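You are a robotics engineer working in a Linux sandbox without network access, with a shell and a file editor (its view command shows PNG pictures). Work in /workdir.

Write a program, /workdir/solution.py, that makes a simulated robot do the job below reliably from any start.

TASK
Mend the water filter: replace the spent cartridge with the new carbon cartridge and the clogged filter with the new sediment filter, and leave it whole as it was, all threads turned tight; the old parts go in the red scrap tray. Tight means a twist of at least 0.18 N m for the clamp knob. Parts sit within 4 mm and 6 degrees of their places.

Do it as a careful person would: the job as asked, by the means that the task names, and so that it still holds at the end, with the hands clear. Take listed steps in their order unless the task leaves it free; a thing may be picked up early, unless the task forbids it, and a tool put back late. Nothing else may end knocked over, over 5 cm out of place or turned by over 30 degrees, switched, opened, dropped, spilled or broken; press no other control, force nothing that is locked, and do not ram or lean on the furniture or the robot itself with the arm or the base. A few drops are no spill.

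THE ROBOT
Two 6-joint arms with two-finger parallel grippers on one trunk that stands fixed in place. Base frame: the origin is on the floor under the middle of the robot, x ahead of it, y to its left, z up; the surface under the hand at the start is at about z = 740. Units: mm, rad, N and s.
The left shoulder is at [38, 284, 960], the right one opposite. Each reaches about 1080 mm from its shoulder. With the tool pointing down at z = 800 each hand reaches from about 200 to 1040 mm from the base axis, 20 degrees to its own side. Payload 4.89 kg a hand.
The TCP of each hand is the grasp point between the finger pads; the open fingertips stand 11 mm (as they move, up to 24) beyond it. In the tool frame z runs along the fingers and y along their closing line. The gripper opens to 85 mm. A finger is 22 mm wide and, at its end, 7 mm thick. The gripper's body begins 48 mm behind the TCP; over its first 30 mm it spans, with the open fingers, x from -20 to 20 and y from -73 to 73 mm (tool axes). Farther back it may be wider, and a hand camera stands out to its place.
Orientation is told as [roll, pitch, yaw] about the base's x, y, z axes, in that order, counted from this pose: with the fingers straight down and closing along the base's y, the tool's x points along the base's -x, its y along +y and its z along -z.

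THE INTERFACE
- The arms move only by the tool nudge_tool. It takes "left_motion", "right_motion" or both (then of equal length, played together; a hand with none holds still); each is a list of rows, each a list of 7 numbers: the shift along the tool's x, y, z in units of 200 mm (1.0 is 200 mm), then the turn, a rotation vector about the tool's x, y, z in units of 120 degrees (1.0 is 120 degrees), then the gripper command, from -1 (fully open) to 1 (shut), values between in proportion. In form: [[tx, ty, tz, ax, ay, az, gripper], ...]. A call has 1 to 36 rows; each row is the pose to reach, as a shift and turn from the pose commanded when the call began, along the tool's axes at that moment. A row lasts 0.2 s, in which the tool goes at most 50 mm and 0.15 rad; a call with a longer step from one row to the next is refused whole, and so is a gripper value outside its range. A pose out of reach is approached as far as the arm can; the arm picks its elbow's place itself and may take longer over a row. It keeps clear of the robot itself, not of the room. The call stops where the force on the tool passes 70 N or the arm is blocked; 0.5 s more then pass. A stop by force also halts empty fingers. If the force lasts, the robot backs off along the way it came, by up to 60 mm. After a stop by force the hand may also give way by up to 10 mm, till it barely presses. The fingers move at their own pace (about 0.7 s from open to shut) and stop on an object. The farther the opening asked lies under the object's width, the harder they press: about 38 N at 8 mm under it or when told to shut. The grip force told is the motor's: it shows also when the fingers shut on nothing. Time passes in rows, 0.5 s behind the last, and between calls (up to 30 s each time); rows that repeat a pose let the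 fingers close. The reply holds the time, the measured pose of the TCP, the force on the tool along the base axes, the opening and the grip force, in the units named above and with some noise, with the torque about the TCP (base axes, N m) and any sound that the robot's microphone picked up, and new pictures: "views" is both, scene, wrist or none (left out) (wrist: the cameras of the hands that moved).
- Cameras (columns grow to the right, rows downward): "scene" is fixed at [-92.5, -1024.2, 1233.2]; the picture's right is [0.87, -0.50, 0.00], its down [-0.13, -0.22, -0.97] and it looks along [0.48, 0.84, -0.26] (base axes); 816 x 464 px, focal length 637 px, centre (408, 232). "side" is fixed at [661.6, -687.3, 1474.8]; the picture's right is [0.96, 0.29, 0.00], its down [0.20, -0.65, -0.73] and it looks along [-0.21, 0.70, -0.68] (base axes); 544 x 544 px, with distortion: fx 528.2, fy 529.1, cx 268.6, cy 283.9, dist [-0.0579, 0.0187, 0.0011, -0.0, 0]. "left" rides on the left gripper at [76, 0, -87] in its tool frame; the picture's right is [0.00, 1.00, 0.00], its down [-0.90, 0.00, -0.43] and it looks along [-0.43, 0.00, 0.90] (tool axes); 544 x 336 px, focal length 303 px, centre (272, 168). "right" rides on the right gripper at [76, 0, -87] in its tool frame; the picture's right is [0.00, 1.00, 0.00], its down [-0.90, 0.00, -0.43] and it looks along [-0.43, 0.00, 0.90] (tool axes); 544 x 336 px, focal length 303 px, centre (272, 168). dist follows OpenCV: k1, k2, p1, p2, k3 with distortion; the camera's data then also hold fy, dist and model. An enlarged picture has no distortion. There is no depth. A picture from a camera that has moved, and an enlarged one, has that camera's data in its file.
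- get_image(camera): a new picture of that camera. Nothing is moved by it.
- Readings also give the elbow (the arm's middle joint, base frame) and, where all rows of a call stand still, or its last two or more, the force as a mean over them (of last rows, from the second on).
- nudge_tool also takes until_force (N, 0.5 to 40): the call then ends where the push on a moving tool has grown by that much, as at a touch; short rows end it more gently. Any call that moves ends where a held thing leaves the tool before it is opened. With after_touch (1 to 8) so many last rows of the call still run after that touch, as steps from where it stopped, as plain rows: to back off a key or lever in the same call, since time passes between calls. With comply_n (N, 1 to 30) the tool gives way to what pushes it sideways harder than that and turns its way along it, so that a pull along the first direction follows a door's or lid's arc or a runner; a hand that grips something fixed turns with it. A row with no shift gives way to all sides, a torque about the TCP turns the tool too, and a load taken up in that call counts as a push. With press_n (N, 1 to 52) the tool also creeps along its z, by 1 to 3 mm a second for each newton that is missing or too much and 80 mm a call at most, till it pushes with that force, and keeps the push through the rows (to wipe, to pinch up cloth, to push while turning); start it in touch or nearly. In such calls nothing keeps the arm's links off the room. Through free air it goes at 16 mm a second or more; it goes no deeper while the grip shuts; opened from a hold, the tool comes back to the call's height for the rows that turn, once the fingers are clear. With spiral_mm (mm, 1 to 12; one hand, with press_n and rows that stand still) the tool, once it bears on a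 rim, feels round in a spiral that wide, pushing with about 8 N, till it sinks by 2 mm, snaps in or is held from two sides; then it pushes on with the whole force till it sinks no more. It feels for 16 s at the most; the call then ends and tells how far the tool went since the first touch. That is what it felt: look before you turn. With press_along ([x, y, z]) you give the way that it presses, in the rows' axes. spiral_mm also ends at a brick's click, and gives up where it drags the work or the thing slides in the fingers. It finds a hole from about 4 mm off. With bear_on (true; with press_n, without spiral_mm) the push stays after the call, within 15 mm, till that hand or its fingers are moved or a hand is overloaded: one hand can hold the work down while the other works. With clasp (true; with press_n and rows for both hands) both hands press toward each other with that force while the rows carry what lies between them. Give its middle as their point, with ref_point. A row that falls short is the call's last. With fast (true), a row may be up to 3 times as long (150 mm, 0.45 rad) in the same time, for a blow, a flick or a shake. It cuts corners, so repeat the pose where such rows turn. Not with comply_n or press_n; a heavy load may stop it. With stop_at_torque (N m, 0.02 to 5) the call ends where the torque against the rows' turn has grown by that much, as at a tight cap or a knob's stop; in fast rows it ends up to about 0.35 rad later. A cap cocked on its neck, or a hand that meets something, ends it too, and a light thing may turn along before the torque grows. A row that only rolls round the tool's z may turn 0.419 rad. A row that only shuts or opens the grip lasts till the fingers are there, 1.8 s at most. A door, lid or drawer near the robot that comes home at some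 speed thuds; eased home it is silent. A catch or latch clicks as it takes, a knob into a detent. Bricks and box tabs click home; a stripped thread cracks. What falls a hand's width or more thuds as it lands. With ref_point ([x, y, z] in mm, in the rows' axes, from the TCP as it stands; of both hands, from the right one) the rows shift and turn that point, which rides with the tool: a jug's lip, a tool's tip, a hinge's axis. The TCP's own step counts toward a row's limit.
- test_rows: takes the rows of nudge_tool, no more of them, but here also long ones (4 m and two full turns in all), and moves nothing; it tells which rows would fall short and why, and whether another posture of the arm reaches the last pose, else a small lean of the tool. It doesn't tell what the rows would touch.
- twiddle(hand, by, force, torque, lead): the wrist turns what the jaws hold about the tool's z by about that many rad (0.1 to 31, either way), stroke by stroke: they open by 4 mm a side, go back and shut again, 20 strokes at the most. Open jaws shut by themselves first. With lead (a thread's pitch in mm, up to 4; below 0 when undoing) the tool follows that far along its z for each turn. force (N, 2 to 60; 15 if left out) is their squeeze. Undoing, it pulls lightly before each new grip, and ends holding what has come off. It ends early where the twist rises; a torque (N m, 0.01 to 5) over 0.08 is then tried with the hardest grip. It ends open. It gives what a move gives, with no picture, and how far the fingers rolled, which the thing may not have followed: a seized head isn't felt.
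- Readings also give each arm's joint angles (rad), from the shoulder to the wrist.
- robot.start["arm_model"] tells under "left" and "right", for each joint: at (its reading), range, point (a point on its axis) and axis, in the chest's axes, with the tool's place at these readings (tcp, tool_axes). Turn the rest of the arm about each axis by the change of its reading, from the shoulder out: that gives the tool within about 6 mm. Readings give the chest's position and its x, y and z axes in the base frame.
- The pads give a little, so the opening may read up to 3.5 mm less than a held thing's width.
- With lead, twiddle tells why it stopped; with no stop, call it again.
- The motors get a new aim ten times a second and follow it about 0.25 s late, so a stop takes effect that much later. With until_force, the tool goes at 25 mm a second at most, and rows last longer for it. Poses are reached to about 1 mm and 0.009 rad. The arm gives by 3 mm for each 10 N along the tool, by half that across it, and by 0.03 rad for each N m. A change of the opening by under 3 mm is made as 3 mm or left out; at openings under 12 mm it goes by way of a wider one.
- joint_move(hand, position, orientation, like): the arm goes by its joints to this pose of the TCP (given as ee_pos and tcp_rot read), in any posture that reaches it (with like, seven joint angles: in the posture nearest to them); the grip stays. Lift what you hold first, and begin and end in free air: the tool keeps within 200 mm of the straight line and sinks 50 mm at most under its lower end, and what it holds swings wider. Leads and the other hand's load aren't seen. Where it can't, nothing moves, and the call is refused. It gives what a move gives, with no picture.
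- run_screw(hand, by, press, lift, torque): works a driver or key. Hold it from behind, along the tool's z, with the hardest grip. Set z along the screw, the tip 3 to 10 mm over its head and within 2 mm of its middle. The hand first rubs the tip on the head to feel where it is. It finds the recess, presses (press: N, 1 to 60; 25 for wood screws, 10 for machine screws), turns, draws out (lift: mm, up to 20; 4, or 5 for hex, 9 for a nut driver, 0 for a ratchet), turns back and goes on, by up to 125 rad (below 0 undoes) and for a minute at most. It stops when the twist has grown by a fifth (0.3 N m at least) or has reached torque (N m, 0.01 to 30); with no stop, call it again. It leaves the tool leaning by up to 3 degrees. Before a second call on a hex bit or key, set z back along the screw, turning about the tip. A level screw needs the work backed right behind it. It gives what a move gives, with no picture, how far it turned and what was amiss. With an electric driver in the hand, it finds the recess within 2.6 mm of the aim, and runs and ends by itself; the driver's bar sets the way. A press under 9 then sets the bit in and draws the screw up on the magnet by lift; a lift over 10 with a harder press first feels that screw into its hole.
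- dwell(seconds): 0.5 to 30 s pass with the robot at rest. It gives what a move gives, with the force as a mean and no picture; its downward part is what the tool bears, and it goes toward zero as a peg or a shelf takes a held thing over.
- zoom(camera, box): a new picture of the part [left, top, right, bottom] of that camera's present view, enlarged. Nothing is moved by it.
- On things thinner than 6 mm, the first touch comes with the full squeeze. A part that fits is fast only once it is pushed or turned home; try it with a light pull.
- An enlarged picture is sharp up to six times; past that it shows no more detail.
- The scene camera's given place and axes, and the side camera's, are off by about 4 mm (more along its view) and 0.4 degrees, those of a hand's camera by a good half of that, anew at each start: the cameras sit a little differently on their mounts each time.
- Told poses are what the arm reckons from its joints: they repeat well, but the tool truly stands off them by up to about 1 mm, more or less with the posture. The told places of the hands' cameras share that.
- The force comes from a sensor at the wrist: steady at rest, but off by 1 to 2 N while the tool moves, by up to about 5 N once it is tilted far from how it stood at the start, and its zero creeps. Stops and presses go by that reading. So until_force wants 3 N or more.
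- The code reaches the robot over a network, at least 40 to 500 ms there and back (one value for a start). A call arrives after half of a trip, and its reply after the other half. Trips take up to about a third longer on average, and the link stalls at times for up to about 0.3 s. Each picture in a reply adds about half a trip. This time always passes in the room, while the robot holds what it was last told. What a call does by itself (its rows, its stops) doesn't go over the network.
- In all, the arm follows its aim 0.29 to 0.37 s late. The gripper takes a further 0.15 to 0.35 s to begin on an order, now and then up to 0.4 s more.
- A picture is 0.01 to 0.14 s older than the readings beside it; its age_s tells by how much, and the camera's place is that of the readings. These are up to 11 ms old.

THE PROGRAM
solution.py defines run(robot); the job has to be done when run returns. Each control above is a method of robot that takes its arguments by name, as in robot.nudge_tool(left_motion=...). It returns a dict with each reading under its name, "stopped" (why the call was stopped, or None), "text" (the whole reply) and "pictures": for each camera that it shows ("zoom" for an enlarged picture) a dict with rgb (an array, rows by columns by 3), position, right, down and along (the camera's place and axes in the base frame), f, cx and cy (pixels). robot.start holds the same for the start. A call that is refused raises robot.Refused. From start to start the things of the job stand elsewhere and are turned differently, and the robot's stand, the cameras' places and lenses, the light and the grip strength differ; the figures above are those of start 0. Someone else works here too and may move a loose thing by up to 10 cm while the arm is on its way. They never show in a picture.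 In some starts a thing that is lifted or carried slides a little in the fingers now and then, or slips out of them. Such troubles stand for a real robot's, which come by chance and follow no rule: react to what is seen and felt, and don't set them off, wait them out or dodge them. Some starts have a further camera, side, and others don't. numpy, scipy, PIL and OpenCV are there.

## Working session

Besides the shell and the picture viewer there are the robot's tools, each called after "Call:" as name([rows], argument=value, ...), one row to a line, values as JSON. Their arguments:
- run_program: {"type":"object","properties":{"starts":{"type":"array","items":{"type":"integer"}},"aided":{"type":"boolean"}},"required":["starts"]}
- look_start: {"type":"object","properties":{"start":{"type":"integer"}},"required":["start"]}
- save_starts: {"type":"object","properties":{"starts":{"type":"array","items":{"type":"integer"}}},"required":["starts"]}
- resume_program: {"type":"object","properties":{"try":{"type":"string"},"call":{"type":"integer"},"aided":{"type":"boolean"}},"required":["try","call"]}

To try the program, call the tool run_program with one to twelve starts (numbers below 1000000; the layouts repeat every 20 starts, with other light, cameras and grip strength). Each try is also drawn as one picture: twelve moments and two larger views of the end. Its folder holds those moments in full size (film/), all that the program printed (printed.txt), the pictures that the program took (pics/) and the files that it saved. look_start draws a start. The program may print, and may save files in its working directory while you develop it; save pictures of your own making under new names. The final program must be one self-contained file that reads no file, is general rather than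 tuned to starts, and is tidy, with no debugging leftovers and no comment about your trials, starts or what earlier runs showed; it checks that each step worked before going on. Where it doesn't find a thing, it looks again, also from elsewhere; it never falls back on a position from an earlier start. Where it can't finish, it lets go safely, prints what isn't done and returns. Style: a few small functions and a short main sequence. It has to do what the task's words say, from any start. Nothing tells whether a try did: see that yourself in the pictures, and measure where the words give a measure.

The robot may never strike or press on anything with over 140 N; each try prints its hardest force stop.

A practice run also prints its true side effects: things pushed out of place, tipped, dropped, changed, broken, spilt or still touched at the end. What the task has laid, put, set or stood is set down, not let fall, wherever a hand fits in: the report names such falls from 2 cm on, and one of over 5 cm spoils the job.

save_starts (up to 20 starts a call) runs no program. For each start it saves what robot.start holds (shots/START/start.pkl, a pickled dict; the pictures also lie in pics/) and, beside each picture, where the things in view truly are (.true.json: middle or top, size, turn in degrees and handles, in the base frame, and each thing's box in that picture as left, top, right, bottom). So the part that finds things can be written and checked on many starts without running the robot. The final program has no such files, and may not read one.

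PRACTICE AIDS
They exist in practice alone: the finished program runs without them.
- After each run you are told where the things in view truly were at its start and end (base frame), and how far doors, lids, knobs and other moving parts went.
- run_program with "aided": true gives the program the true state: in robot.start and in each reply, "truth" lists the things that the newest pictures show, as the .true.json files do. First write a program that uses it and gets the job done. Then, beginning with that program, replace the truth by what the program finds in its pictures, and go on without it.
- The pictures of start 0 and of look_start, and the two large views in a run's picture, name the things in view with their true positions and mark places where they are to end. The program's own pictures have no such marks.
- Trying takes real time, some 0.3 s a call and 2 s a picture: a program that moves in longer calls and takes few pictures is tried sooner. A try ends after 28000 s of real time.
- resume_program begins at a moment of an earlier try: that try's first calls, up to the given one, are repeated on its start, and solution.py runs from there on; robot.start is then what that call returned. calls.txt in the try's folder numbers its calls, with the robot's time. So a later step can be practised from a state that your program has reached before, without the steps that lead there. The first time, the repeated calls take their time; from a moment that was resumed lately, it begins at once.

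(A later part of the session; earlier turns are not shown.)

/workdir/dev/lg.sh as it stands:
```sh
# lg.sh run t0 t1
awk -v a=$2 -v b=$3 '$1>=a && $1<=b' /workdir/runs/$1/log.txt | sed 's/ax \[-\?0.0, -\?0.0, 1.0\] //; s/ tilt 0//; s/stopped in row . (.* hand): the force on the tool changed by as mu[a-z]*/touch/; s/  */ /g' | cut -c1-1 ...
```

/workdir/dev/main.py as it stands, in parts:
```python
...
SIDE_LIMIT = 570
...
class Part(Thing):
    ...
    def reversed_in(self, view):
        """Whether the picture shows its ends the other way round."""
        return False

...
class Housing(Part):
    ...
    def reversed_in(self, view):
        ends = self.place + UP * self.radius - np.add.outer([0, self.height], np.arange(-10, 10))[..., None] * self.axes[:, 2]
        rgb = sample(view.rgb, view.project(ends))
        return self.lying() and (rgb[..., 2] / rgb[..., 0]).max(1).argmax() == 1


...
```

Call:
run_program(starts=[5,6,9,10,12,14,15,19], aided=true)

```text
start 5: the program ran to its end; ended at 1004 s after 366 calls; force stops 0; side effects: none; picture: runs/021_start5/film.png
truly, at the start (base frame, mm): water filter middle [573.0, -27.0, 827.0], turned -117.0 degrees; carbon cartridge middle [581.0, 185.0, 781.0], turned -86.0 degrees; sediment filter middle [574.0, 275.0, 765.0], turned -86.0 degrees; clear housing middle [588.0, 2.0, 834.0], turned -117.0 degrees; clamp knob middle [588.0, 2.0, 909.0], turned -117.0 degrees; spent cartridge middle [588.0, 2.0, 807.0], turned -117.0 degrees; clogged filter middle [588.0, 2.0, 866.0], turned -117.0 degrees; filter scrap top [680.0, -265.0, 744.0], turned -89.0 degrees; grey tray middle [657.0, 236.0, 747.0], turned -86.0 degrees; red scrap tray middle [680.0, -265.0, 755.0], turned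 -89.0 degrees
truly, at the end (base frame, mm): water filter middle [572.0, -26.0, 827.0], turned -116.0 degrees; carbon cartridge middle [586.0, 2.0, 807.0], turned -158.0 degrees; sediment filter middle [586.0, 4.0, 866.0], turned -63.0 degrees; clear housing middle [586.0, 3.0, 834.0], turned -112.0 degrees; clamp knob middle [587.0, 3.0, 909.0], turned -156.0 degrees; spent cartridge middle [679.0, -230.0, 781.0], turned -30.0 degrees; clogged filter middle [680.0, -300.0, 765.0], turned -80.0 degrees; filter scrap top [680.0, -265.0, 744.0], turned -89.0 degrees
 519.0 TROUBLE TEST DROP carbon cartridge
 683.0 TROUBLE TEST DROP housing
The filter is mended.

start 6: the program ran to its end; ended at 898 s after 399 calls; force stops 0; side effects: none; picture: runs/021_start6/film.png
truly, at the start (base frame, mm): water filter middle [704.0, -26.0, 827.0], turned -119.0 degrees; carbon cartridge middle [560.0, 204.0, 781.0], turned -78.0 degrees; sediment filter middle [541.0, 292.0, 765.0], turned -78.0 degrees; clear housing middle [720.0, 3.0, 834.0], turned -119.0 degrees; clamp knob middle [720.0, 3.0, 909.0], turned -119.0 degrees; spent cartridge middle [720.0, 3.0, 807.0], turned -119.0 degrees; clogged filter middle [720.0, 3.0, 866.0], turned -119.0 degrees; filter scrap top [687.0, -269.0, 744.0], turned -55.0 degrees; grey tray middle [629.0, 265.0, 747.0], turned -78.0 degrees; red scrap tray middle [687.0, -269.0, 755.0], turned -55.0 degrees
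truly, at the end (base frame, mm): water filter middle [704.0, -26.0, 827.0], turned -119.0 degrees; carbon cartridge middle [721.0, 3.0, 807.0], turned -120.0 degrees; sediment filter middle [720.0, 3.0, 866.0], turned -57.0 degrees; clear housing middle [713.0, 126.0, 776.0], turned 44.0 degrees; clamp knob middle [704.0, 281.0, 755.0], turned -131.0 degrees; spent cartridge middle [666.0, -243.0, 781.0], turned -129.0 degrees; clogged filter middle [709.0, -302.0, 765.0], turned -170.0 degrees; filter scrap top [687.0, -269.0, 744.0], turned -55.0 degrees
 427.4 TROUBLE TEST DROP clogged filter
 567.7    stop left stopped in row 5 (left hand): the held thing left the tool; the comman [559.3, 203.0, 973.6] [-0.6, -0.2, -0.8]
 567.7 TROUBLE the carbon cartridge slipped out of the fingers
 716.9 TROUBLE TEST DROP housing
 750.1 TROUBLE something is in the way of the fingers at the housing
 782.3 TROUBLE something is in the way of the fingers at the housing
 814.1 TROUBLE something is in the way of the fingers at the housing
 846.3 TROUBLE something is in the way of the fingers at the housing
 878.5 TROUBLE something is in the way of the fingers at the housing
Not done, because something is in the way of the fingers at the housing: close filter

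start 9: the program ran to its end; ended at 1102 s after 440 calls; force stops 0; side effects: none; picture: runs/021_start9/film.png
truly, at the start (base frame, mm): water filter middle [502.0, -16.0, 827.0], turned -100.0 degrees; carbon cartridge middle [493.0, 207.0, 781.0], turned -79.0 degrees; sediment filter middle [477.0, 295.0, 765.0], turned -79.0 degrees; clear housing middle [508.0, 16.0, 834.0], turned -100.0 degrees; clamp knob middle [508.0, 16.0, 909.0], turned -100.0 degrees; spent cartridge middle [508.0, 16.0, 807.0], turned -100.0 degrees; clogged filter middle [508.0, 16.0, 866.0], turned -100.0 degrees; filter scrap top [553.0, -251.0, 744.0], turned -101.0 degrees; red scrap tray middle [553.0, -251.0, 755.0], turned -101.0 degrees; grey tray middle [564.0, 266.0, 747.0], turned -79.0 degrees; leaflet middle [807.0, -94.0, 873.0], turned -95.0 degrees
truly, at the end (base frame, mm): water filter middle [502.0, -16.0, 827.0], turned -100.0 degrees; carbon cartridge middle [509.0, 16.0, 807.0], turned -150.0 degrees; sediment filter middle [508.0, 16.0, 866.0], turned -88.0 degrees; clear housing middle [508.0, 16.0, 834.0], turned -96.0 degrees; clamp knob middle [508.0, 16.0, 909.0], turned -158.0 degrees; spent cartridge middle [559.0, -214.0, 781.0], turned -39.0 degrees; clogged filter middle [544.0, -286.0, 765.0], turned -91.0 degrees; filter scrap top [553.0, -251.0, 744.0], turned -101.0 degrees; red scrap tray middle [553.0, -251.0, 755.0], turned -101.0 degrees
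 314.1 TROUBLE TEST DROP clamp knob
 671.5 TROUBLE TEST DROP carbon cartridge
The filter is mended.

start 10: the program ran to its end; ended at 1122 s after 537 calls; force stops 0; side effects: none; picture: runs/021_start10/film.png
truly, at the start (base frame, mm): water filter middle [695.0, -44.0, 827.0], turned -128.0 degrees; carbon cartridge middle [586.0, 172.0, 781.0], turned -101.0 degrees; sediment filter middle [602.0, 260.0, 765.0], turned -101.0 degrees; clear housing middle [715.0, -18.0, 834.0], turned -128.0 degrees; clamp knob middle [715.0, -18.0, 909.0], turned -128.0 degrees; spent cartridge middle [715.0, -18.0, 807.0], turned -128.0 degrees; clogged filter middle [715.0, -18.0, 866.0], turned -128.0 degrees; filter scrap top [627.0, -281.0, 744.0], turned -90.0 degrees; grey tray middle [673.0, 201.0, 747.0], turned -101.0 degrees; red scrap tray middle [627.0, -281.0, 755.0], turned -90.0 degrees
truly, at the end (base frame, mm): water filter middle [695.0, -40.0, 827.0], turned -126.0 degrees; carbon cartridge middle [713.0, -13.0, 807.0], turned 171.0 degrees; sediment filter middle [714.0, -15.0, 866.0], turned -140.0 degrees; clear housing middle [714.0, -14.0, 834.0], turned 163.0 degrees; clamp knob middle [714.0, -14.0, 909.0], turned -138.0 degrees; spent cartridge middle [627.0, -245.0, 781.0], turned -36.0 degrees; clogged filter middle [627.0, -317.0, 765.0], turned -77.0 degrees; filter scrap top [627.0, -281.0, 744.0], turned -90.0 degrees
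 476.4 TROUBLE TEST DROP carbon cartridge
 563.5 TROUBLE TEST DROP sediment filter
The filter is mended.

start 12: the program ran to its end; ended at 1261 s after 521 calls; force stops 0; side effects: filter spent was dropped, not set down; picture: runs/021_start12/film.png
truly, at the start (base frame, mm): water filter middle [568.0, -52.0, 827.0], turned -107.0 degrees; carbon cartridge middle [529.0, 217.0, 781.0], turned -109.0 degrees; sediment filter middle [559.0, 302.0, 765.0], turned -109.0 degrees; clear housing middle [577.0, -21.0, 834.0], turned -107.0 degrees; clamp knob middle [577.0, -21.0, 909.0], turned -107.0 degrees; spent cartridge middle [577.0, -21.0, 807.0], turned -107.0 degrees; clogged filter middle [577.0, -21.0, 866.0], turned -107.0 degrees; filter scrap top [600.0, -301.0, 744.0], turned -69.0 degrees; grey tray middle [619.0, 233.0, 747.0], turned -109.0 degrees; red scrap tray middle [600.0, -301.0, 755.0], turned -69.0 degrees
truly, at the end (base frame, mm): water filter middle [568.0, -52.0, 827.0], turned -107.0 degrees; carbon cartridge middle [577.0, -21.0, 807.0], turned -136.0 degrees; sediment filter middle [577.0, -21.0, 866.0], turned -132.0 degrees; clear housing middle [577.0, -21.0, 834.0], turned -101.0 degrees; clamp knob middle [649.0, 53.0, 755.0], turned 156.0 degrees; spent cartridge middle [70.0, 204.0, 68.0], turned -156.0 degrees; clogged filter middle [613.0, -338.0, 765.0], turned 168.0 degrees; filter scrap top [600.0, -301.0, 744.0], turned -69.0 degrees
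 466.5 TROUBLE TEST DROP spent cartridge
 524.0 TROUBLE something is in the way of the fingers at the spent cartridge
 556.3 TROUBLE something is in the way of the fingers at the spent cartridge
 587.1 TROUBLE something is in the way of the fingers at the spent cartridge
 618.1 TROUBLE something is in the way of the fingers at the spent cartridge
 852.5 TROUBLE the clamp knob is not between the fingers
 901.5 TROUBLE TEST DROP clamp knob
 995.1    stop left it turns too hard, or the strokes slip, at about 0.14 N m [576.8, -21.3, 933.3] [0.2, 0.1, -0.4]
1045.2    stop left it turns too hard, or the strokes slip, at about 0.12 N m [577.1, -21.0, 932.6] [0.4, 0.1, 0.1]
1188.0 TROUBLE the clamp knob is not tight
1203.4 TROUBLE there is no room for the left hand
1221.1 TROUBLE there is no room for the left hand
1238.7 TROUBLE there is no room for the left hand
1253.3 TROUBLE the left arm did not get to its place
Not done, because there is no room for the left hand: close filter

start 14: the program ran to its end; ended at 1263 s after 619 calls; force stops 0; side effects: none; picture: runs/021_start14/film.png
truly, at the start (base frame, mm): water filter middle [702.0, -20.0, 827.0], turned -136.0 degrees; carbon cartridge middle [549.0, 215.0, 781.0], turned -84.0 degrees; sediment filter middle [539.0, 304.0, 765.0], turned -84.0 degrees; clear housing middle [725.0, 2.0, 834.0], turned -136.0 degrees; clamp knob middle [725.0, 2.0, 909.0], turned -136.0 degrees; spent cartridge middle [725.0, 2.0, 807.0], turned -136.0 degrees; clogged filter middle [725.0, 2.0, 866.0], turned -136.0 degrees; filter scrap top [641.0, -261.0, 744.0], turned -94.0 degrees; red scrap tray middle [641.0, -261.0, 755.0], turned -94.0 degrees; grey tray middle [624.0, 268.0, 747.0],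 turned -84.0 degrees
truly, at the end (base frame, mm): water filter middle [703.0, -22.0, 827.0], turned -138.0 degrees; carbon cartridge middle [728.0, -2.0, 807.0], turned -165.0 degrees; sediment filter middle [728.0, -2.0, 866.0], turned -108.0 degrees; clear housing middle [728.0, -1.0, 834.0], turned -137.0 degrees; clamp knob middle [727.0, 0.0, 909.0], turned -35.0 degrees; spent cartridge middle [643.0, -223.0, 781.0], turned -29.0 degrees; clogged filter middle [636.0, -295.0, 765.0], turned -84.0 degrees; filter scrap top [641.0, -261.0, 744.0], turned -94.0 degrees
 312.4 TROUBLE TEST DROP clamp knob
 354.6 TROUBLE TEST DROP clamp knob
The filter is mended.

start 15: the program ran to its end; ended at 1262 s after 613 calls; force stops 0; side effects: none; picture: runs/021_start15/film.png
truly, at the start (base frame, mm): water filter middle [526.0, 4.0, 827.0], turned -79.0 degrees; carbon cartridge middle [488.0, 222.0, 781.0], turned -83.0 degrees; sediment filter middle [478.0, 311.0, 765.0], turned -83.0 degrees; clear housing middle [519.0, 36.0, 834.0], turned -79.0 degrees; clamp knob middle [519.0, 36.0, 909.0], turned -79.0 degrees; spent cartridge middle [519.0, 36.0, 807.0], turned -79.0 degrees; clogged filter middle [519.0, 36.0, 866.0], turned -79.0 degrees; filter scrap top [544.0, -224.0, 744.0], turned -102.0 degrees; grey tray middle [562.0, 276.0, 747.0], turned -83.0 degrees; red scrap tray middle [544.0, -224.0, 755.0], turned -102.0 degrees; leaflet middle [801.0, -81.0, 873.0], turned -77.0 degrees
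truly, at the end (base frame, mm): water filter middle [526.0, 4.0, 827.0], turned -79.0 degrees; carbon cartridge middle [520.0, 37.0, 807.0], turned -136.0 degrees; sediment filter middle [520.0, 35.0, 866.0], turned 108.0 degrees; clear housing middle [519.0, 36.0, 834.0], turned -73.0 degrees; clamp knob middle [519.0, 36.0, 909.0], turned -99.0 degrees; spent cartridge middle [550.0, -189.0, 781.0], turned -39.0 degrees; clogged filter middle [535.0, -258.0, 765.0], turned -40.0 degrees; filter scrap top [544.0, -224.0, 744.0], turned -102.0 degrees
 387.1 TROUBLE TEST DROP clogged filter
 555.0 TROUBLE TEST DROP sediment filter
 653.1 TROUBLE the sediment filter was not found
 744.4 TROUBLE the sediment filter was not found
The filter is mended.

start 19: the program ran to its end; ended at 1020 s after 420 calls; force stops 0; side effects: none; picture: runs/021_start19/film.png
truly, at the start (base frame, mm): water filter middle [628.0, -44.0, 827.0], turned -66.0 degrees; carbon cartridge middle [587.0, 227.0, 781.0], turned -100.0 degrees; sediment filter middle [603.0, 316.0, 765.0], turned -100.0 degrees; clear housing middle [615.0, -15.0, 834.0], turned -66.0 degrees; clamp knob middle [615.0, -15.0, 909.0], turned -66.0 degrees; spent cartridge middle [615.0, -15.0, 807.0], turned -66.0 degrees; clogged filter middle [615.0, -15.0, 866.0], turned -66.0 degrees; filter scrap top [669.0, -310.0, 744.0], turned -57.0 degrees; red scrap tray middle [669.0, -310.0, 755.0], turned -57.0 degrees; grey tray middle [674.0, 258.0, 747.0], turned -100.0 degrees
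truly, at the end (base frame, mm): water filter middle [628.0, -44.0, 827.0], turned -66.0 degrees; carbon cartridge middle [616.0, -13.0, 807.0], turned -144.0 degrees; sediment filter middle [614.0, -14.0, 866.0], turned -118.0 degrees; clear housing middle [615.0, -15.0, 834.0], turned -60.0 degrees; clamp knob middle [615.0, -15.0, 909.0], turned -156.0 degrees; spent cartridge middle [649.0, -280.0, 781.0], turned -115.0 degrees; clogged filter middle [687.0, -342.0, 765.0], turned -114.0 degrees; filter scrap top [669.0, -310.0, 744.0], turned -57.0 degrees
 488.2 TROUBLE TEST DROP carbon cartridge
 663.0 TROUBLE TEST DROP clamp knob
The filter is mended.
```

```bash
cd /workdir
grep -A1 "room -\|room [0-5]\.[0-9]*$" runs/01[567]_*/log.txt runs/021_start{5,9,10,14,15,19}/log.txt | cut -c1-150 | grep -v "^--" | head -50; sh dev/lg.sh 021_start6 716 790 | grep -v "q -\?0.[01]"; sh dev/lg.sh 021_start12 466 1260 | grep -v "q -\?0.[012]" | awk '$1<530 || ($1>617 && $1<680) || $1>840' | cut -c1-135
```

```text
runs/016_start26/log.txt: 567.1   pose [539.58, 291.72, 774.0] heading -48.0 room -0.77
runs/016_start26/log.txt- 573.3   #69 sediment filter q 0.53 [541.12, 290.38, 786.0] ax [0.0, 0.0, 1.0] err [0.1, -0.6, 0.0] tilt 0
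runs/016_start26/log.txt: 573.3   pose [541.12, 290.38, 774.0] heading -48.0 room -1.2
runs/016_start26/log.txt- 582.0   #70 sediment filter q 0.45 [540.83, 290.96, 786.0] ax [0.0, 0.0, 1.0] err [-0.2, -0.0, 0.0] tilt 0
runs/016_start38/log.txt: 586.3   pose [588.27, 235.21, 774.0] heading 24.0 room 3.37
runs/016_start38/log.txt- 592.2   #56 sediment filter q 0.69 [590.13, 234.93, 786.0] ax [0.0, 0.0, 1.0] err [1.1, -0.1, 0.0] tilt 0
runs/016_start38/log.txt: 592.2   pose [590.13, 234.93, 774.0] heading 24.0 room 2.12
runs/016_start38/log.txt- 602.4   #57 sediment filter q 0.31 [589.43, 235.99, 786.0] ax [0.0, 0.0, 1.0] err [3.4, 63.0, 0.0] tilt 0
runs/016_start38/log.txt: 622.6   pose [586.1, 172.79, 774.0] heading -30.0 room 5.52
runs/016_start38/log.txt- 626.6   #60 sediment filter q 0.69 [586.72, 172.8, 786.0] ax [0.0, 0.0, 1.0] err [0.7, -0.2, 0.0] tilt 0
runs/016_start38/log.txt: 626.6   pose [586.72, 172.8, 774.0] heading -30.0 room 4.93
runs/016_start38/log.txt- 636.9   #61 sediment filter q 0.65 [586.98, 172.62, 786.0] ax [0.0, 0.0, 1.0] err [1.0, -0.4, 0.0] tilt 0
runs/016_start39/log.txt: 485.7   pose [602.67, 316.21, 774.0] heading -54.0 room 5.08
runs/016_start39/log.txt- 491.6   #53 sediment filter q 0.52 [603.33, 314.78, 786.0] ax [0.0, 0.0, 1.0] err [0.3, -1.2, 0.0] tilt 0
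runs/016_start39/log.txt: 491.6   pose [603.33, 314.78, 774.0] heading -54.0 room 5.29
runs/016_start39/log.txt- 496.4   #54 sediment filter q 0.48 [603.85, 314.31, 786.0] ax [0.0, 0.0, 1.0] err [0.9, -1.7, 0.0] tilt 0
runs/017_start26/log.txt: 518.7   pose [585.96, 220.04, 774.0] heading -90.0 room -2.22
runs/017_start26/log.txt- 523.7   #51 sediment filter q 0.53 [586.31, 220.78, 786.0] ax [0.0, 0.0, 1.0] err [-0.7, -0.2, 0.0] tilt 0
runs/017_start26/log.txt: 523.7   pose [586.31, 220.78, 774.0] heading -6.0 room -9.44
runs/017_start26/log.txt- 538.7   #52 sediment filter q 0.32 [586.07, 221.23, 786.0] ax [0.0, 0.0, 1.0] err [-0.9, 0.2, 0.0] tilt 0
runs/017_start28/log.txt: 533.1   pose [506.53, 325.52, 774.0] heading 36.0 room 5.97
runs/017_start28/log.txt- 539.7   #48 sediment filter q 0.78 [506.51, 324.3, 786.0] ax [0.0, 0.0, 1.0] err [0.5, -0.7, 0.0] tilt 0
runs/017_start28/log.txt: 539.7   pose [506.51, 324.3, 774.0] heading -60.0 room 5.73
runs/017_start28/log.txt- 555.5   #49 sediment filter q 0.56 [505.65, 324.46, 786.0] ax [0.0, 0.0, 1.0] err [-0.3, -0.5, 0.0] tilt 0
runs/017_start37/log.txt: 379.9   pose [773.49, 64.0, 875.0] heading 12.0 room -5.12
runs/017_start37/log.txt- 385.2   #33 clogged filter q 0.67 [774.79, 62.79, 887.0] ax [0.0, 0.0, 1.0] err [0.8, -0.2, 0.0] tilt 0
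runs/017_start37/log.txt: 385.2   pose [774.79, 62.79, 875.0] heading 12.0 room -5.49
runs/017_start37/log.txt- 396.9 took clogged filter [775.2, 62.1, 875.0] w 44.8 F [0.3, 0.1, 0.4]
runs/021_start5/log.txt: 596.3   pose [574.22, 274.37, 774.0] heading -57.65 room 3.43
runs/021_start5/log.txt- 603.3   #53 sediment filter q 0.65 [573.74, 274.34, 786.0] ax [0.0, 0.0, 1.0] err [-0.3, -0.7, 0.0] tilt 0
runs/021_start5/log.txt: 603.3   pose [573.74, 274.34, 774.0] heading -57.19 room 4.14
runs/021_start5/log.txt- 614.3   #54 sediment filter q 0.44 [573.97, 274.43, 786.0] ax [0.0, 0.0, 1.0] err [-0.0, -0.6, 0.0] tilt 0
runs/021_start14/log.txt: 830.0   pose [540.35, 301.88, 774.0] heading 32.9 room 5.79
runs/021_start14/log.txt- 836.9   #87 sediment filter q 0.78 [540.21, 302.37, 786.0] ax [0.0, 0.0, 1.0] err [1.2, -1.6, 0.0] tilt 0
 716.9 TROUBLE TEST DROP housing
 726.1 #65 water filter q 0.79 [719.86, 2.87, 782.0] err [0.1, 0.4, 0.0]
 729.3 #66 housing q 0.25 [720.8, 122.12, 868.0] err [7.8, -3.9, 28.0] tilt 97
 729.3 #66 housing q 0.56 [680.26, 177.55, 769.0] ax [-0.55, 0.83, 0.0] err [2.7, -1.8, -7.0] tilt 97
 736.1 #68 housing q 0.56 [679.57, 180.06, 773.0] ax [-0.55, 0.84, 0.0] err [1.7, 0.5, -3.0] tilt 97
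 736.1 found housing [749.77, 73.03, 773.0] [0.55, -0.84, -0.0] err [1.7, 0.5, -3.0] tilt 97
 736.1 pose [738.8, 89.75, 773.0] heading -56.74 room -0.61
 743.0 #69 housing q 0.43 [749.98, 75.62, 773.0] ax [0.59, -0.81, -0.0] err [-0.8, 1.3, -3.0] tilt 97
 743.0 pose [738.19, 91.77, 773.0] heading -53.86 room -0.53
 750.1 stop left touch [738.1, 91.6, 782.2] [0.2, -0.6, 1.1]
 750.1 TROUBLE something is in the way of the fingers at the housing
 760.7 #70 water filter q 0.78 [719.72, 2.87, 782.0] err [-0.0, 0.4, 0.0]
 762.9 #71 housing q 0.21 [702.44, 95.78, 868.0] err [-10.6, -30.2, 28.0] tilt 97
 762.9 #71 housing q 0.55 [679.32, 179.36, 773.0] ax [-0.56, 0.83, 0.0] err [2.2, 0.4, -3.0] tilt 97
 768.6 #73 housing q 0.58 [679.61, 179.94, 773.0] ax [-0.55, 0.84, 0.0] err [1.6, 0.4, -3.0] tilt 97
 768.6 found housing [749.57, 72.76, 773.0] [0.55, -0.84, -0.0] err [1.6, 0.4, -3.0] tilt 97
 768.6 pose [738.64, 89.5, 773.0] heading -56.87 room -0.48
 775.4 #74 housing q 0.43 [750.02, 74.1, 773.0] ax [0.58, -0.81, -0.0] err [-0.1, 0.2, -3.0] tilt 97
 775.4 pose [738.42, 90.4, 773.0] heading -54.56 room 0.33
 782.3 stop left touch [738.3, 90.5, 782.3] [0.7, 0.1, 0.7]
 782.3 TROUBLE something is in the way of the fingers at the housing
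 466.5 TROUBLE TEST DROP spent cartridge
 475.5 #39 water filter q 0.73 [577.5, -22.06, 782.0] err [-0.0, -1.1, 0.0]
 477.5 #40 spent cartridge q 0.52 [510.25, -48.35, 763.0] ax [0.96, -0.29, 0.0] err [404.3, -241.5, 695.0] tilt 90
 487.3 #43 spent cartridge q 0.53 [545.84, 173.71, 767.0] ax [0.94, -0.34, 0.0] err [440.5, -17.6, 699.0] tilt 90
 498.2 #46 spent cartridge q 0.48 [591.84, -150.82, 763.0] ax [0.98, 0.17, 0.0] err [484.9, -361.3, 695.0] tilt 90
 507.6 #49 spent cartridge q 0.31 [552.5, -46.71, 845.0] err [482.5, -250.7, 739.5] tilt 90
 507.6 #49 spent cartridge q 0.55 [620.86, -355.68, 767.0] ax [0.92, 0.38, 0.0] err [516.2, -574.1, 699.0] tilt 90
 513.3 #51 spent cartridge q 0.43 [622.99, -358.91, 767.0] ax [0.96, 0.27, 0.0] err [516.9, -573.2, 699.0] tilt 90
 513.3 found spent cartridge [622.99, -358.91, 767.0] [0.96, 0.27, 0.0] err [516.9, -573.2, 699.0] tilt 90
 513.3 pose [599.9, -365.47, 770.9] heading 15.87 room -7.04
 519.1 pose [599.9, -365.47, 770.9] heading 15.87 room -7.04
 524.0 stop right touch [599.4, -365.0, 802.7] [-0.1, -0.6, 3.2]
 524.0 TROUBLE something is in the way of the fingers at the spent cartridge
 618.1 stop right touch [600.4, -365.7, 802.7] [0.1, -0.7, 2.2]
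 618.1 TROUBLE something is in the way of the fingers at the spent cartridge
 629.4 #68 water filter q 0.72 [577.76, -21.76, 782.0] err [0.3, -0.8, 0.0]
 632.8 #69 spent cartridge q 0.5 [619.03, -354.83, 767.0] ax [0.93, 0.36, 0.0] err [514.1, -572.5, 699.0] tilt 90
 638.8 #71 spent cartridge q 0.44 [623.21, -356.16, 767.0] ax [0.93, 0.36, 0.0] err [518.2, -573.6, 699.0] tilt 90
 638.8 found spent cartridge [623.21, -356.16, 767.0] [0.93, 0.36, 0.0] err [518.2, -573.6, 699.0] tilt 90
 638.8 BROUGHT spent cartridge [623.21, -356.16, 767.0]
 643.0 pose [529.54, 217.38, 795.0] heading 19.25 room 23.21
 647.2 #72 carbon cartridge q 0.76 [529.95, 217.0, 819.0] err [0.9, -0.0, 0.5]
 647.2 pose [529.95, 217.0, 795.0] heading 14.95 room 21.4
 659.1 #73 carbon cartridge q 0.49 [530.32, 217.31, 819.0] err [1.3, 0.3, 0.5]
 661.6 took carbon cartridge [529.1, 217.3, 795.1] w 45.6 F [2.3, -2.2, 2.4]
 668.0 #74 water filter q 0.55 [577.0, -20.68, 782.0] err [-0.5, 0.2, 0.0]
 668.0 pose [575.74, -20.44, 821.26] heading -12.0 room 27.96
 670.9 #75 carbon cartridge q 0.67 [576.25, -21.13, 1035.9] ax [-0.01, 0.0, 1.0] err [0.5, -0.2, 1.4]
 670.9 #75 slide carbon cartridge top over tcp 25.0 z 1035.9 err [1.2, 0.0, 1.4]
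 840.6 #92 clamp knob q 0.9 [695.7, 208.96, 767.03] err [1.7, -0.1, 0.5]
 840.6 pose [695.7, 208.95, 771.0] heading -14.27 room 39.46
 852.5 TROUBLE the clamp knob is not between the fingers
 864.4 #94 water filter q 0.47 [577.82, -20.8, 782.0] err [0.3, 0.1, 0.0]
 867.5 #95 clamp knob q 0.82 [631.09, 241.73, 767.0] err [1.1, 0.7, 0.5]
 867.5 #95 clamp knob q 0.42 [636.78, 245.83, 759.5] ax [0.75, 0.66, 0.0] err [-1.8, -2.8, 4.5]
 873.9 #97 clamp knob q 0.86 [631.76, 241.75, 767.0] err [1.8, 0.8, 0.5]
 873.9 #97 clamp knob q 0.54 [628.96, 235.7, 759.5] ax [-0.41, -0.91, 0.0] err [3.7, 5.2, 4.5]
 873.9 found clamp knob [631.76, 241.75, 767.0] [0.0, 0.0, 1.0] err [1.8, 0.8, 0.5]
 873.9 pose [631.76, 241.75, 771.0] heading -10.42 room 43.84
 880.4 #98 clamp knob q 0.88 [631.92, 240.64, 767.0] err [1.9, -0.4, 0.5]
 880.4 pose [631.92, 240.64, 771.0] heading -10.01 room 44.86
 891.1 #99 clamp knob q 0.67 [632.09, 240.31, 767.0] err [2.1, -0.7, 0.5]
 893.3 took clamp knob [631.5, 240.5, 771.2] w 30.7 F [0.4, -0.1, 0.2]
 901.5 TROUBLE TEST DROP clamp knob
 912.2 #100 water filter q 0.45 [577.66, -20.64, 782.0] err [0.2, 0.3, 0.0]
 915.3 #101 clamp knob q 0.66 [579.47, 208.05, 767.0] err [-0.5, 1.1, 0.5] tilt 180
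 915.3 #101 clamp knob q 0.59 [575.48, 212.7, 759.5] ax [-0.7, 0.71, 0.0] err [3.5, -2.5, 4.5] tilt 180
 921.8 #103 clamp knob q 0.7 [579.6, 206.61, 767.0] err [-0.4, -0.4, 0.5] tilt 180
 921.8 #103 clamp knob q 0.44 [574.87, 213.63, 759.5] ax [-0.53, 0.85, 0.0] err [1.0, -3.1, 4.5] tilt 180
 921.8 found clamp knob [579.6, 206.61, 767.0] [0.0, 0.0, 1.0] err [-0.4, -0.4, 0.5] tilt 180
 921.8 pose [579.6, 206.61, 771.0] heading -56.86 room 20.28
 928.9 #104 clamp knob q 0.69 [579.56, 208.58, 767.0] err [-0.4, 1.6, 0.5] tilt 180
 928.9 pose [579.56, 208.58, 771.0] heading -65.6 room 24.89
 943.4 took clamp knob [579.5, 208.2, 771.2] w 34.1 F [0.1, 0.0, 0.1]
 950.5 #106 water filter q 0.5 [578.49, -21.35, 782.0] err [1.0, -0.4, 0.0]
 950.5 pose [579.11, -21.5, 933.32] heading -12.0 room 43.18
 952.9 #107 slide clamp knob top over tcp -4.95 z 982.35 err [-2.2, -0.2, -1.2] tilt 180
 962.7 stop left touch [579.4, -22.0, 941.4] [0.5, -0.2, 1.5]
 962.7 #108 slide clamp knob top over tcp -34.01 z 907.39 err [-4.1, 1.2, -29.1] tilt 174
 962.7 on clamp knob [0.24, -0.49, 8.21] F [0.5, -0.2, 1.5]
 995.1 stop left it turns too hard, or the strokes slip, at about 0.14 N m [576.8, -21.3, 933.3] [0.2, 0.1, -0.4]
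1045.2 stop left it turns too hard, or the strokes slip, at about 0.12 N m [577.1, -21.0, 932.6] [0.4, 0.1, 0.1]
1188.0 TROUBLE the clamp knob is not tight
1196.3 #109 water filter q 0.49 [577.91, -21.03, 782.0] err [0.4, -0.1, 0.0]
1198.1 #110 clamp knob q 0.43 [648.59, 49.24, 763.0] err [-0.4, -3.8, -3.5] tilt 90
1198.1 #110 clamp knob q 0.72 [644.79, 41.64, 755.5] ax [-0.44, -0.9, 0.0] err [0.9, -1.0, 0.5] tilt 90
1203.4 #112 clamp knob q 0.39 [648.99, 48.87, 763.0] err [-0.0, -4.1, -3.5] tilt 90
1203.4 #112 clamp knob q 0.72 [645.07, 41.54, 755.5] ax [-0.42, -0.91, 0.0] err [0.9, -1.0, 0.5] tilt 90
1203.4 found clamp knob [645.07, 41.54, 755.5] [-0.42, -0.91, 0.0] err [0.9, -1.0, 0.5] tilt 90
1203.4 TROUBLE there is no room for the left hand
1214.0 #113 water filter q 0.51 [577.79, -20.35, 782.0] err [0.3, 0.6, 0.0]
1215.9 #114 clamp knob q 0.43 [648.84, 48.7, 763.0] err [-0.2, -4.3, -3.5] tilt 90
1215.9 #114 clamp knob q 0.74 [645.07, 41.48, 755.5] ax [-0.43, -0.91, 0.0] err [1.0, -1.1, 0.5] tilt 90
1221.1 #116 clamp knob q 0.44 [649.02, 48.75, 763.0] err [0.0, -4.3, -3.5] tilt 90
1221.1 #116 clamp knob q 0.74 [644.94, 41.71, 755.5] ax [-0.45, -0.89, 0.0] err [1.2, -1.0, 0.5] tilt 90
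1221.1 found clamp knob [644.94, 41.71, 755.5] [-0.45, -0.89, 0.0] err [1.2, -1.0, 0.5] tilt 90
1221.1 TROUBLE there is no room for the left hand
1231.8 #117 water filter q 0.48 [577.81, -21.36, 782.0] err [0.3, -0.4, 0.0]
1233.6 #118 clamp knob q 0.46 [648.73, 48.48, 763.0] err [-0.3, -4.5, -3.5] tilt 90
1233.6 #118 clamp knob q 0.74 [644.01, 41.26, 755.5] ax [-0.43, -0.9, 0.0] err [-0.0, -1.4, 0.5] tilt 90
1238.7 #120 clamp knob q 0.41 [647.99, 47.66, 763.0] err [-1.0, -5.3, -3.5] tilt 90
1238.7 #120 clamp knob q 0.75 [644.7, 41.41, 755.5] ax [-0.37, -0.93, 0.0] err [-0.1, -0.9, 0.5] tilt 90
1238.7 found clamp knob [644.7, 41.41, 755.5] [-0.37, -0.93, 0.0] err [-0.1, -0.9, 0.5] tilt 90
1238.7 TROUBLE there is no room for the left hand
1253.3 TROUBLE the left arm did not get to its place
```

```bash
cd /workdir; cat dev/mk.sh; wc -l dev/main.py; sed -n 1,330p dev/main.py
```

```text
cd /workdir
if [ "$1" = dev ]; then cat dev/main.py dev/tail.py $2 > solution.py; else cp dev/main.py solution.py; fi
python3 -c "import ast;ast.parse(open('solution.py').read())"
809 dev/main.py
"""Mends the water filter.

The left hand takes off the knob and the housing and parks them on the grey tray, the right hand
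puts the old parts in the red tray, and the left hand builds the filter up again. Things are found
by laying their outlines over the hand cameras' pictures. Units: mm, degrees, N.
"""
from contextlib import suppress

import cv2
import numpy as np
from scipy.spatial.transform import Rotation

UP = np.array([0., 0., 1.])
STRAIGHT = np.eye(3)
DOWNWARD = np.diag([-1., 1., -1.])
TABLE = 740
BASE_TOP = TABLE + 30
ROD_TIP = TABLE + 174
CLEAR_HEIGHT = ROD_TIP + 36
BENCH, BENCH_HEADING = np.array([300., 200., TABLE]), 45
SIDE_LIMIT = 570
THREAD_PITCH = 1.25
TIGHT = .26
SEEN = .25

# Tints weigh log red, green and blue: a thing has its tint where each row beats the surroundings by 1.
BLUE, PALE_BLUE = [(-2, 0, 2), (0, -3, 3)], [(-4, 0, 4)]
RED, GREY = [(4, -4, 0)], [(11, -25, 11), (-5, 0, 0)]
ORANGE, WHITE, DARK = [(0, 4, -4), (8, 0, -8)], [(4, 0, 0), (0, 0, 4)], [(-3, 0, 0), (0, 0, -3)]


class Trouble(Exception):
    """A step did not work."""


# ---------------------------------------------------------------- geometry

def unit(v):
    return v / (np.linalg.norm(v, axis=-1, keepdims=True) + 1e-12)


def apart(a, b):
    """Distance as seen from above."""
    return np.linalg.norm((a - b)[..., :2], axis=-1)


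def at_height(point, z):
    return np.array([point[0], point[1], z])


def turn(degrees):
    return Rotation.from_rotvec(np.radians(degrees)).as_matrix()


def turns(step, span=360, first=0):
    return [turn(UP * yaw) for yaw in range(first, first + span, step)]


def pitched(degrees):
    return turn([0, -degrees, 0])


def heading(axes):
    return np.degrees(np.arctan2(-axes[0, 1], axes[1, 1]))


def circle(radius, sides=24):
    angles = np.arange(sides) * 2 * np.pi / sides
    return (radius * np.array([np.cos(angles), np.sin(angles), 0 * angles])).T


def rectangle(x, y):
    return np.array([[x, y, 0], [-x, y, 0], [-x, -y, 0], [x, -y, 0]], float)


def grid(x, y, step):
    return np.mgrid[-x:x + .1:step, -y:y + .1:step, 0:1].reshape(3, -1).T


def prism(corners, low, high, waist=1, spacing=7, blunt=False):
    """Points on a prism's edges, with each edge's direction and the normals of the two faces at it.

    A blunt rim shows only against the background, a sharp one also between its faces.
    """
    side = np.roll(corners, -1, 0) - corners
    along, up = unit(side), np.tile(UP, (len(side), 1))
    out = np.cross(along, UP)
    shares = np.linspace(.1, .9, 9) if len(side) == 4 else [0, .5]
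    rims = [(corners + s * side + z * UP, along, out, way * up + blunt * out / 100) for s in shares for z, way in ((low, -1), (high, 1))]
    walls = [(corners * waist + z * UP, up, out, np.roll(out, 1, 0)) for z in np.arange(low + spacing * .57, high - spacing * .43, spacing)]
    return np.hstack(rims + walls)


class Thing:
    """A thing's looks and, once it has been seen, its pose. The place is the middle of its top."""

    def __init__(self, name, tint, radius, height, shape, yaws, extra=()):
        self.name, self.tint, self.radius, self.height, self.shape, self.yaws = name, tint, radius, height, shape, yaws
        self.body = np.vstack([shape[0], *extra])
        self.place, self.axes = None, STRAIGHT

    def points(self):
        return self.body @ self.axes.T + self.place

    def bottom(self):
        return self.points()[:, 2].min()

    def covers(self, points):
        local, edges = ((points - self.place) @ self.axes)[..., :2], self.shape[0, :, :2]
        return ((local > edges.min(0)) & (local < edges.max(0))).all(-1)

    def poses(self):
        """The ways in which it may rest: how high its place then is, and the turns."""
        return [(self.height, self.yaws)]

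    def edges(self, axes):
        return self.shape

    def likeness(self, a, b, c, d):
        """How much four colours in a row look like its edge, with the edge between b and c."""
        return contrast(b, c) - (contrast(a, b) + contrast(c, d)) / 2


class Tray(Thing):
    def likeness(self, a, b, c, d):
        return abs(np.log(a * b / (c * d)) @ self.tint[0]) / 20 - .08


class Part(Thing):
    """A tube that sits on the rod with its top at seat, and is gripped depth under that top, at a tilt."""
    lying_turns = [yaw @ pitched(-90) for yaw in turns(6, 180, BENCH_HEADING - 90)]

    def __init__(self, name, tint, width, height, seat, depth, tilt=0):
        tube = prism(circle(width / 2 + .1), -height, 0, .97)
        super().__init__(name, tint, width / 2, height, tube, [STRAIGHT])
        self.width, self.seat, self.depth, self.tilt, self.fallen_shape = width, seat, depth, tilt, tube

    def upright(self):
        return self.axes[2, 2] > .5

    def lying(self):
        return abs(self.axes[2, 2]) < .5

    def poses(self):
        return [(self.height, self.yaws), (self.radius, self.lying_turns)]

    def edges(self, axes):
        return self.shape if axes[2, 2] > .5 else self.fallen_shape

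    def reversed_in(self, view):
        """Whether the picture shows its ends the other way round."""
        return False

    def reverse(self):
        self.place, self.axes = self.place - self.axes[:, 2] * self.height, self.axes @ pitched(180)


class Housing(Part):
    """A clear tube with a blue lid."""
    lid = prism(circle(29.05), -6, 0)

    def __init__(self):
        super().__init__('housing', PALE_BLUE, 58, 128, BASE_TOP + 128, 20)
        self.shape = np.hstack([self.lid, prism(circle(4.6, 8), 0, 0)])
        self.fallen_shape = prism(circle(29.3, 12), -128, 0, spacing=4, blunt=True)

    def reversed_in(self, view):
        ends = self.place + UP * self.radius - np.add.outer([0, self.height], np.arange(-10, 10))[..., None] * self.axes[:, 2]
        rgb = sample(view.rgb, view.project(ends))
        return self.lying() and (rgb[..., 2] / rgb[..., 0]).max(1).argmax() == 1


class Knob(Part):
    """A six-lobed head with a plain top, on a neck with a threaded hole."""
    lying_turns = [yaw @ pitched(-90) for yaw in turns(6)]

    def __init__(self):
        super().__init__('clamp knob', DARK, 31, 23, BASE_TOP + 151, 8)
        lobes = circle(17 - .85 * np.cos(np.arange(36) * np.pi / 3), 36)
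        self.shape, self.yaws = prism(lobes, -15.2, -2.2, blunt=True), turns(6, 60)
        head, neck = (prism(circle(r, 12), low, high, spacing=3, blunt=True) for r, low, high in ((17, -15.2, -2.2), (11, -23, -15)))
        self.fallen_shape = np.hstack([head, neck[:, neck[0, :, 2] < -15]])

    def reversed_in(self, view):
        rgb = sample(view.rgb, view.project(self.place + grid(7, 7, 2)))
        return self.upright() and contrast(rgb, rgb.mean(0)).max() > .3


# ---------------------------------------------------------------- seeing

def contrast(a, b):
    return np.linalg.norm(a - b, axis=-1) / ((a + b).mean(-1) / 2 + 10)


class View:
    """A hand camera's picture, corrected for the camera's mount, with what hides the scene masked."""

    def __init__(self, picture, mount, hidden):
        self.f, self.centre = picture['f'], np.array([picture['cx'], picture['cy']]) - .5
        self.eye, self.axes = np.array(picture['position']), np.array([picture[k] for k in ('right', 'down', 'along')])
        self.eye, self.axes = self.mounted(mount)
        self.rgb = cv2.GaussianBlur(picture['rgb'].astype(np.float32) + 4, (0, 0), .8)
        self.free = np.pad(np.ones(np.array(self.rgb.shape[:2]) - 6, np.float32), 3)
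        for points in hidden:
            cv2.fillConvexPoly(self.free, cv2.convexHull(self.project(points).astype(np.int32)), 0)

    def mounted(self, mount):
        return self.eye + mount[:3] @ self.axes, turn(mount[3:]) @ self.axes

    def project(self, points, mount=np.zeros(6)):
        eye, axes = self.mounted(mount)
        rays = (points - eye) @ axes.T
        return self.centre + self.f * rays[..., :2] / np.maximum(rays[..., 2:], 1)

    def outline(self, shape, places, axes):
        """The edge points that show at each place: whose they are, the points, pixels, normals and px per mm."""
        points, along, one, other = shape @ axes.T
        front = [(self.eye - places) @ n.T > (points * n).sum(1) for n in (one, other)]
        owner, i = np.nonzero((front[0] != front[1]) | (front[0] & ((one * other).sum(1) < .001)))
        points = points[i] + places[owner]
        pixels = self.project(points)
        normals = unit(self.project(points + along[i]) - pixels)[:, ::-1] * [1, -1]
        return owner, shape[0, i], pixels, normals, self.f / np.maximum((points - self.eye) @ self.axes[2:].T, 1)


def sample(image, pixels):
    flat = np.vstack([pixels.reshape(-1, 2), [0, 0]]).astype(np.float32)[None]
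    pieces = np.array_split(flat, flat.shape[1] // 30000 + 1, 1)
    values = [cv2.remap(image, p, None, cv2.INTER_LINEAR, borderMode=cv2.BORDER_REPLICATE)[0] for p in pieces]
    return np.concatenate(values)[:-1].reshape(pixels.shape[:-1] + image.shape[2:])


def agreement(view, thing, places, axes, blur=1):
    """For each place, how much stronger the picture's edges are on the outline than beside it, up to 1."""
    owner, _, pixels, normals, scale = view.outline(thing.edges(axes), places, axes)
    step = normals * np.maximum(scale * max(thing.radius / 25, blur), 2)
    edge = thing.likeness(*(sample(view.rgb, pixels + k * step) for k in (-3, -1, 1, 3)))
    seen = sample(view.free, pixels - 3 * step) * sample(view.free, pixels + 3 * step)
    found, free, whole = (np.bincount(owner, w, len(places)) for w in (seen * edge / (abs(edge) + .1), seen, None))
    return found / np.maximum(free, .6 * whole + 1)


def nearest_edges(view, pixels, step):
    """How many steps (-10 to 10) from each pixel the best edge lies, and how sure that is."""
    spots = pixels[:, None] + np.arange(-12, 13)[:, None] * step[:, None]
    line = sample(view.rgb, spots)
    slope = contrast(line[:, 2:], line[:, :-2]) * (sample(view.free, spots).min(1, keepdims=True) > .99)
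    k = (slope[:, 1:-1] * np.exp(-(np.arange(-10, 11) / 12) ** 2)).argmax(1)
    a, b, c = (slope[np.arange(len(k)), k + i] for i in range(3))
    peak = (b >= a) & (b > c)
    sure = peak * np.minimum(np.maximum(b, contrast(line[:, 0], line[:, -1])) / .2, 1)
    return k - 10 + peak * (a - c) / (a - 2 * b + c - 1e-9) / 2, sure


def fit(views, shape, place, axes, slack, reaches=(3, 2, 1.5, 1.5)):
    """Draws the outline onto the edges. slack: the play in its shift, its turn and the camera's mount."""
    slack, change = np.pad(slack, (0, 12 - len(slack))), np.zeros(12)

    def posed(q):
        return place + (q * slack)[:3], turn((q * slack)[3:6]) @ axes, (q * slack)[6:]

    def drawn(view, points, q):
        shifted, turned, mount = posed(q)
        return view.project(points @ turned.T + shifted, mount)

    def gaps(view, reach):
        shifted, turned, _ = posed(change)
        _, points, _, normals, scale = view.outline(shape, shifted[None], turned)
        pixels = drawn(view, points, change)
        steps, sure = nearest_edges(view, pixels, normals * scale * reach / 12)
        slopes = [((drawn(view, points, change + d / 100) - pixels) * normals / scale).sum(1) * 100 for d in np.eye(12)]
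        return [steps * reach / 12, sure, *slopes]

    for reach in reaches:
        table, step = np.hstack([gaps(view, reach) for view in views]), np.zeros(12)
        gap, sure, slopes = table[0], table[1], table[2:]
        for width in (1, .5, .3, .2, .2):
            weighted = slopes * 4 * sure / (1 + ((gap - step @ slopes) / (reach * width)) ** 2) ** 2
            step = np.linalg.solve(weighted @ slopes.T + np.eye(12), weighted @ gap - change)
        change = change + step
    return posed(change)


def best_fit(views, thing, places, yaws, weigh, slack=(5, 5, 0, 0, 0, 5)):
    """Fits from the likeliest few places and turns; gives the best as (score, place, axes)."""
    def score(spots, axes, blur):
        return np.mean([agreement(view, thing, spots, axes, blur) for view in views], 0) * weigh(spots, axes)

    scores, fits = np.array([score(places, axes, 2) for axes in yaws]), []
    for _ in range(min(len(places), 6)):
        i, j = np.unravel_index(scores.argmax(), scores.shape)
        place, axes, _ = fit(views, thing.edges(yaws[i]), places[j], yaws[i], slack)
        fits.append((score(place[None], axes, 1)[0], place, axes))
        scores[:, np.linalg.norm(places - places[j], axis=1) < 3.5] = -1
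    return max(fits, key=lambda guess: guess[0])


def near(expected):
    return lambda places, axes: 1 / (1 + (apart(places, expected) / 10) ** 2)


def search(views, thing, places, yaws):
    """The best fit among the places that have the thing's tint."""
    view = views[0]
    tint = np.log(view.rgb) @ np.float32(thing.tint).T

    def tinted(spots, axes):
        inner = view.project(spots[:, None] + (circle(.8 * thing.radius, 12) - 3 * UP) @ axes.T)
        outer = view.project(spots[:, None] + circle(1.8 * thing.radius, 12))
        lead = sample(tint, inner) - np.median(sample(tint, outer), 1, keepdims=True)
        free = sample(view.free, inner)
        return (np.clip(lead, 0, 1).min(2) * free).sum(1) / np.maximum(free.sum(1), 6)

    places = places[np.argsort(-np.max([tinted(places, axes) for axes in yaws[::10]], 0))[:1200]]
    return best_fit(views, thing, places, yaws, lambda spots, axes: np.minimum(2 * tinted(spots, axes), 1))


# ---------------------------------------------------------------- the arms

def finger_corners(width):
    """Corners of the two fingers in the tool's frame."""
    tip = 25 - 13 * (width / 85) ** 2.5
    finger = np.array([(x, width / 2 + y, tip - z) for x in (-12, 12) for y, z in ((0, 0), (9, 0), (20, 25), (55, 50), (0, 60))])
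    return finger, finger * [1, -1, 1]


def hand_balls(width):
    """Balls (x, y, z, radius) in the tool's frame that cover the fingers, the hand and its camera."""
    y = width / 2
    finger = np.array([(0, y + 4, 12, 12), (0, y + 5, -6, 12), (0, y + 16, -25, 19), (0, y / 2 + 32, -50, 23), (0, 32, -70, 22)])
```

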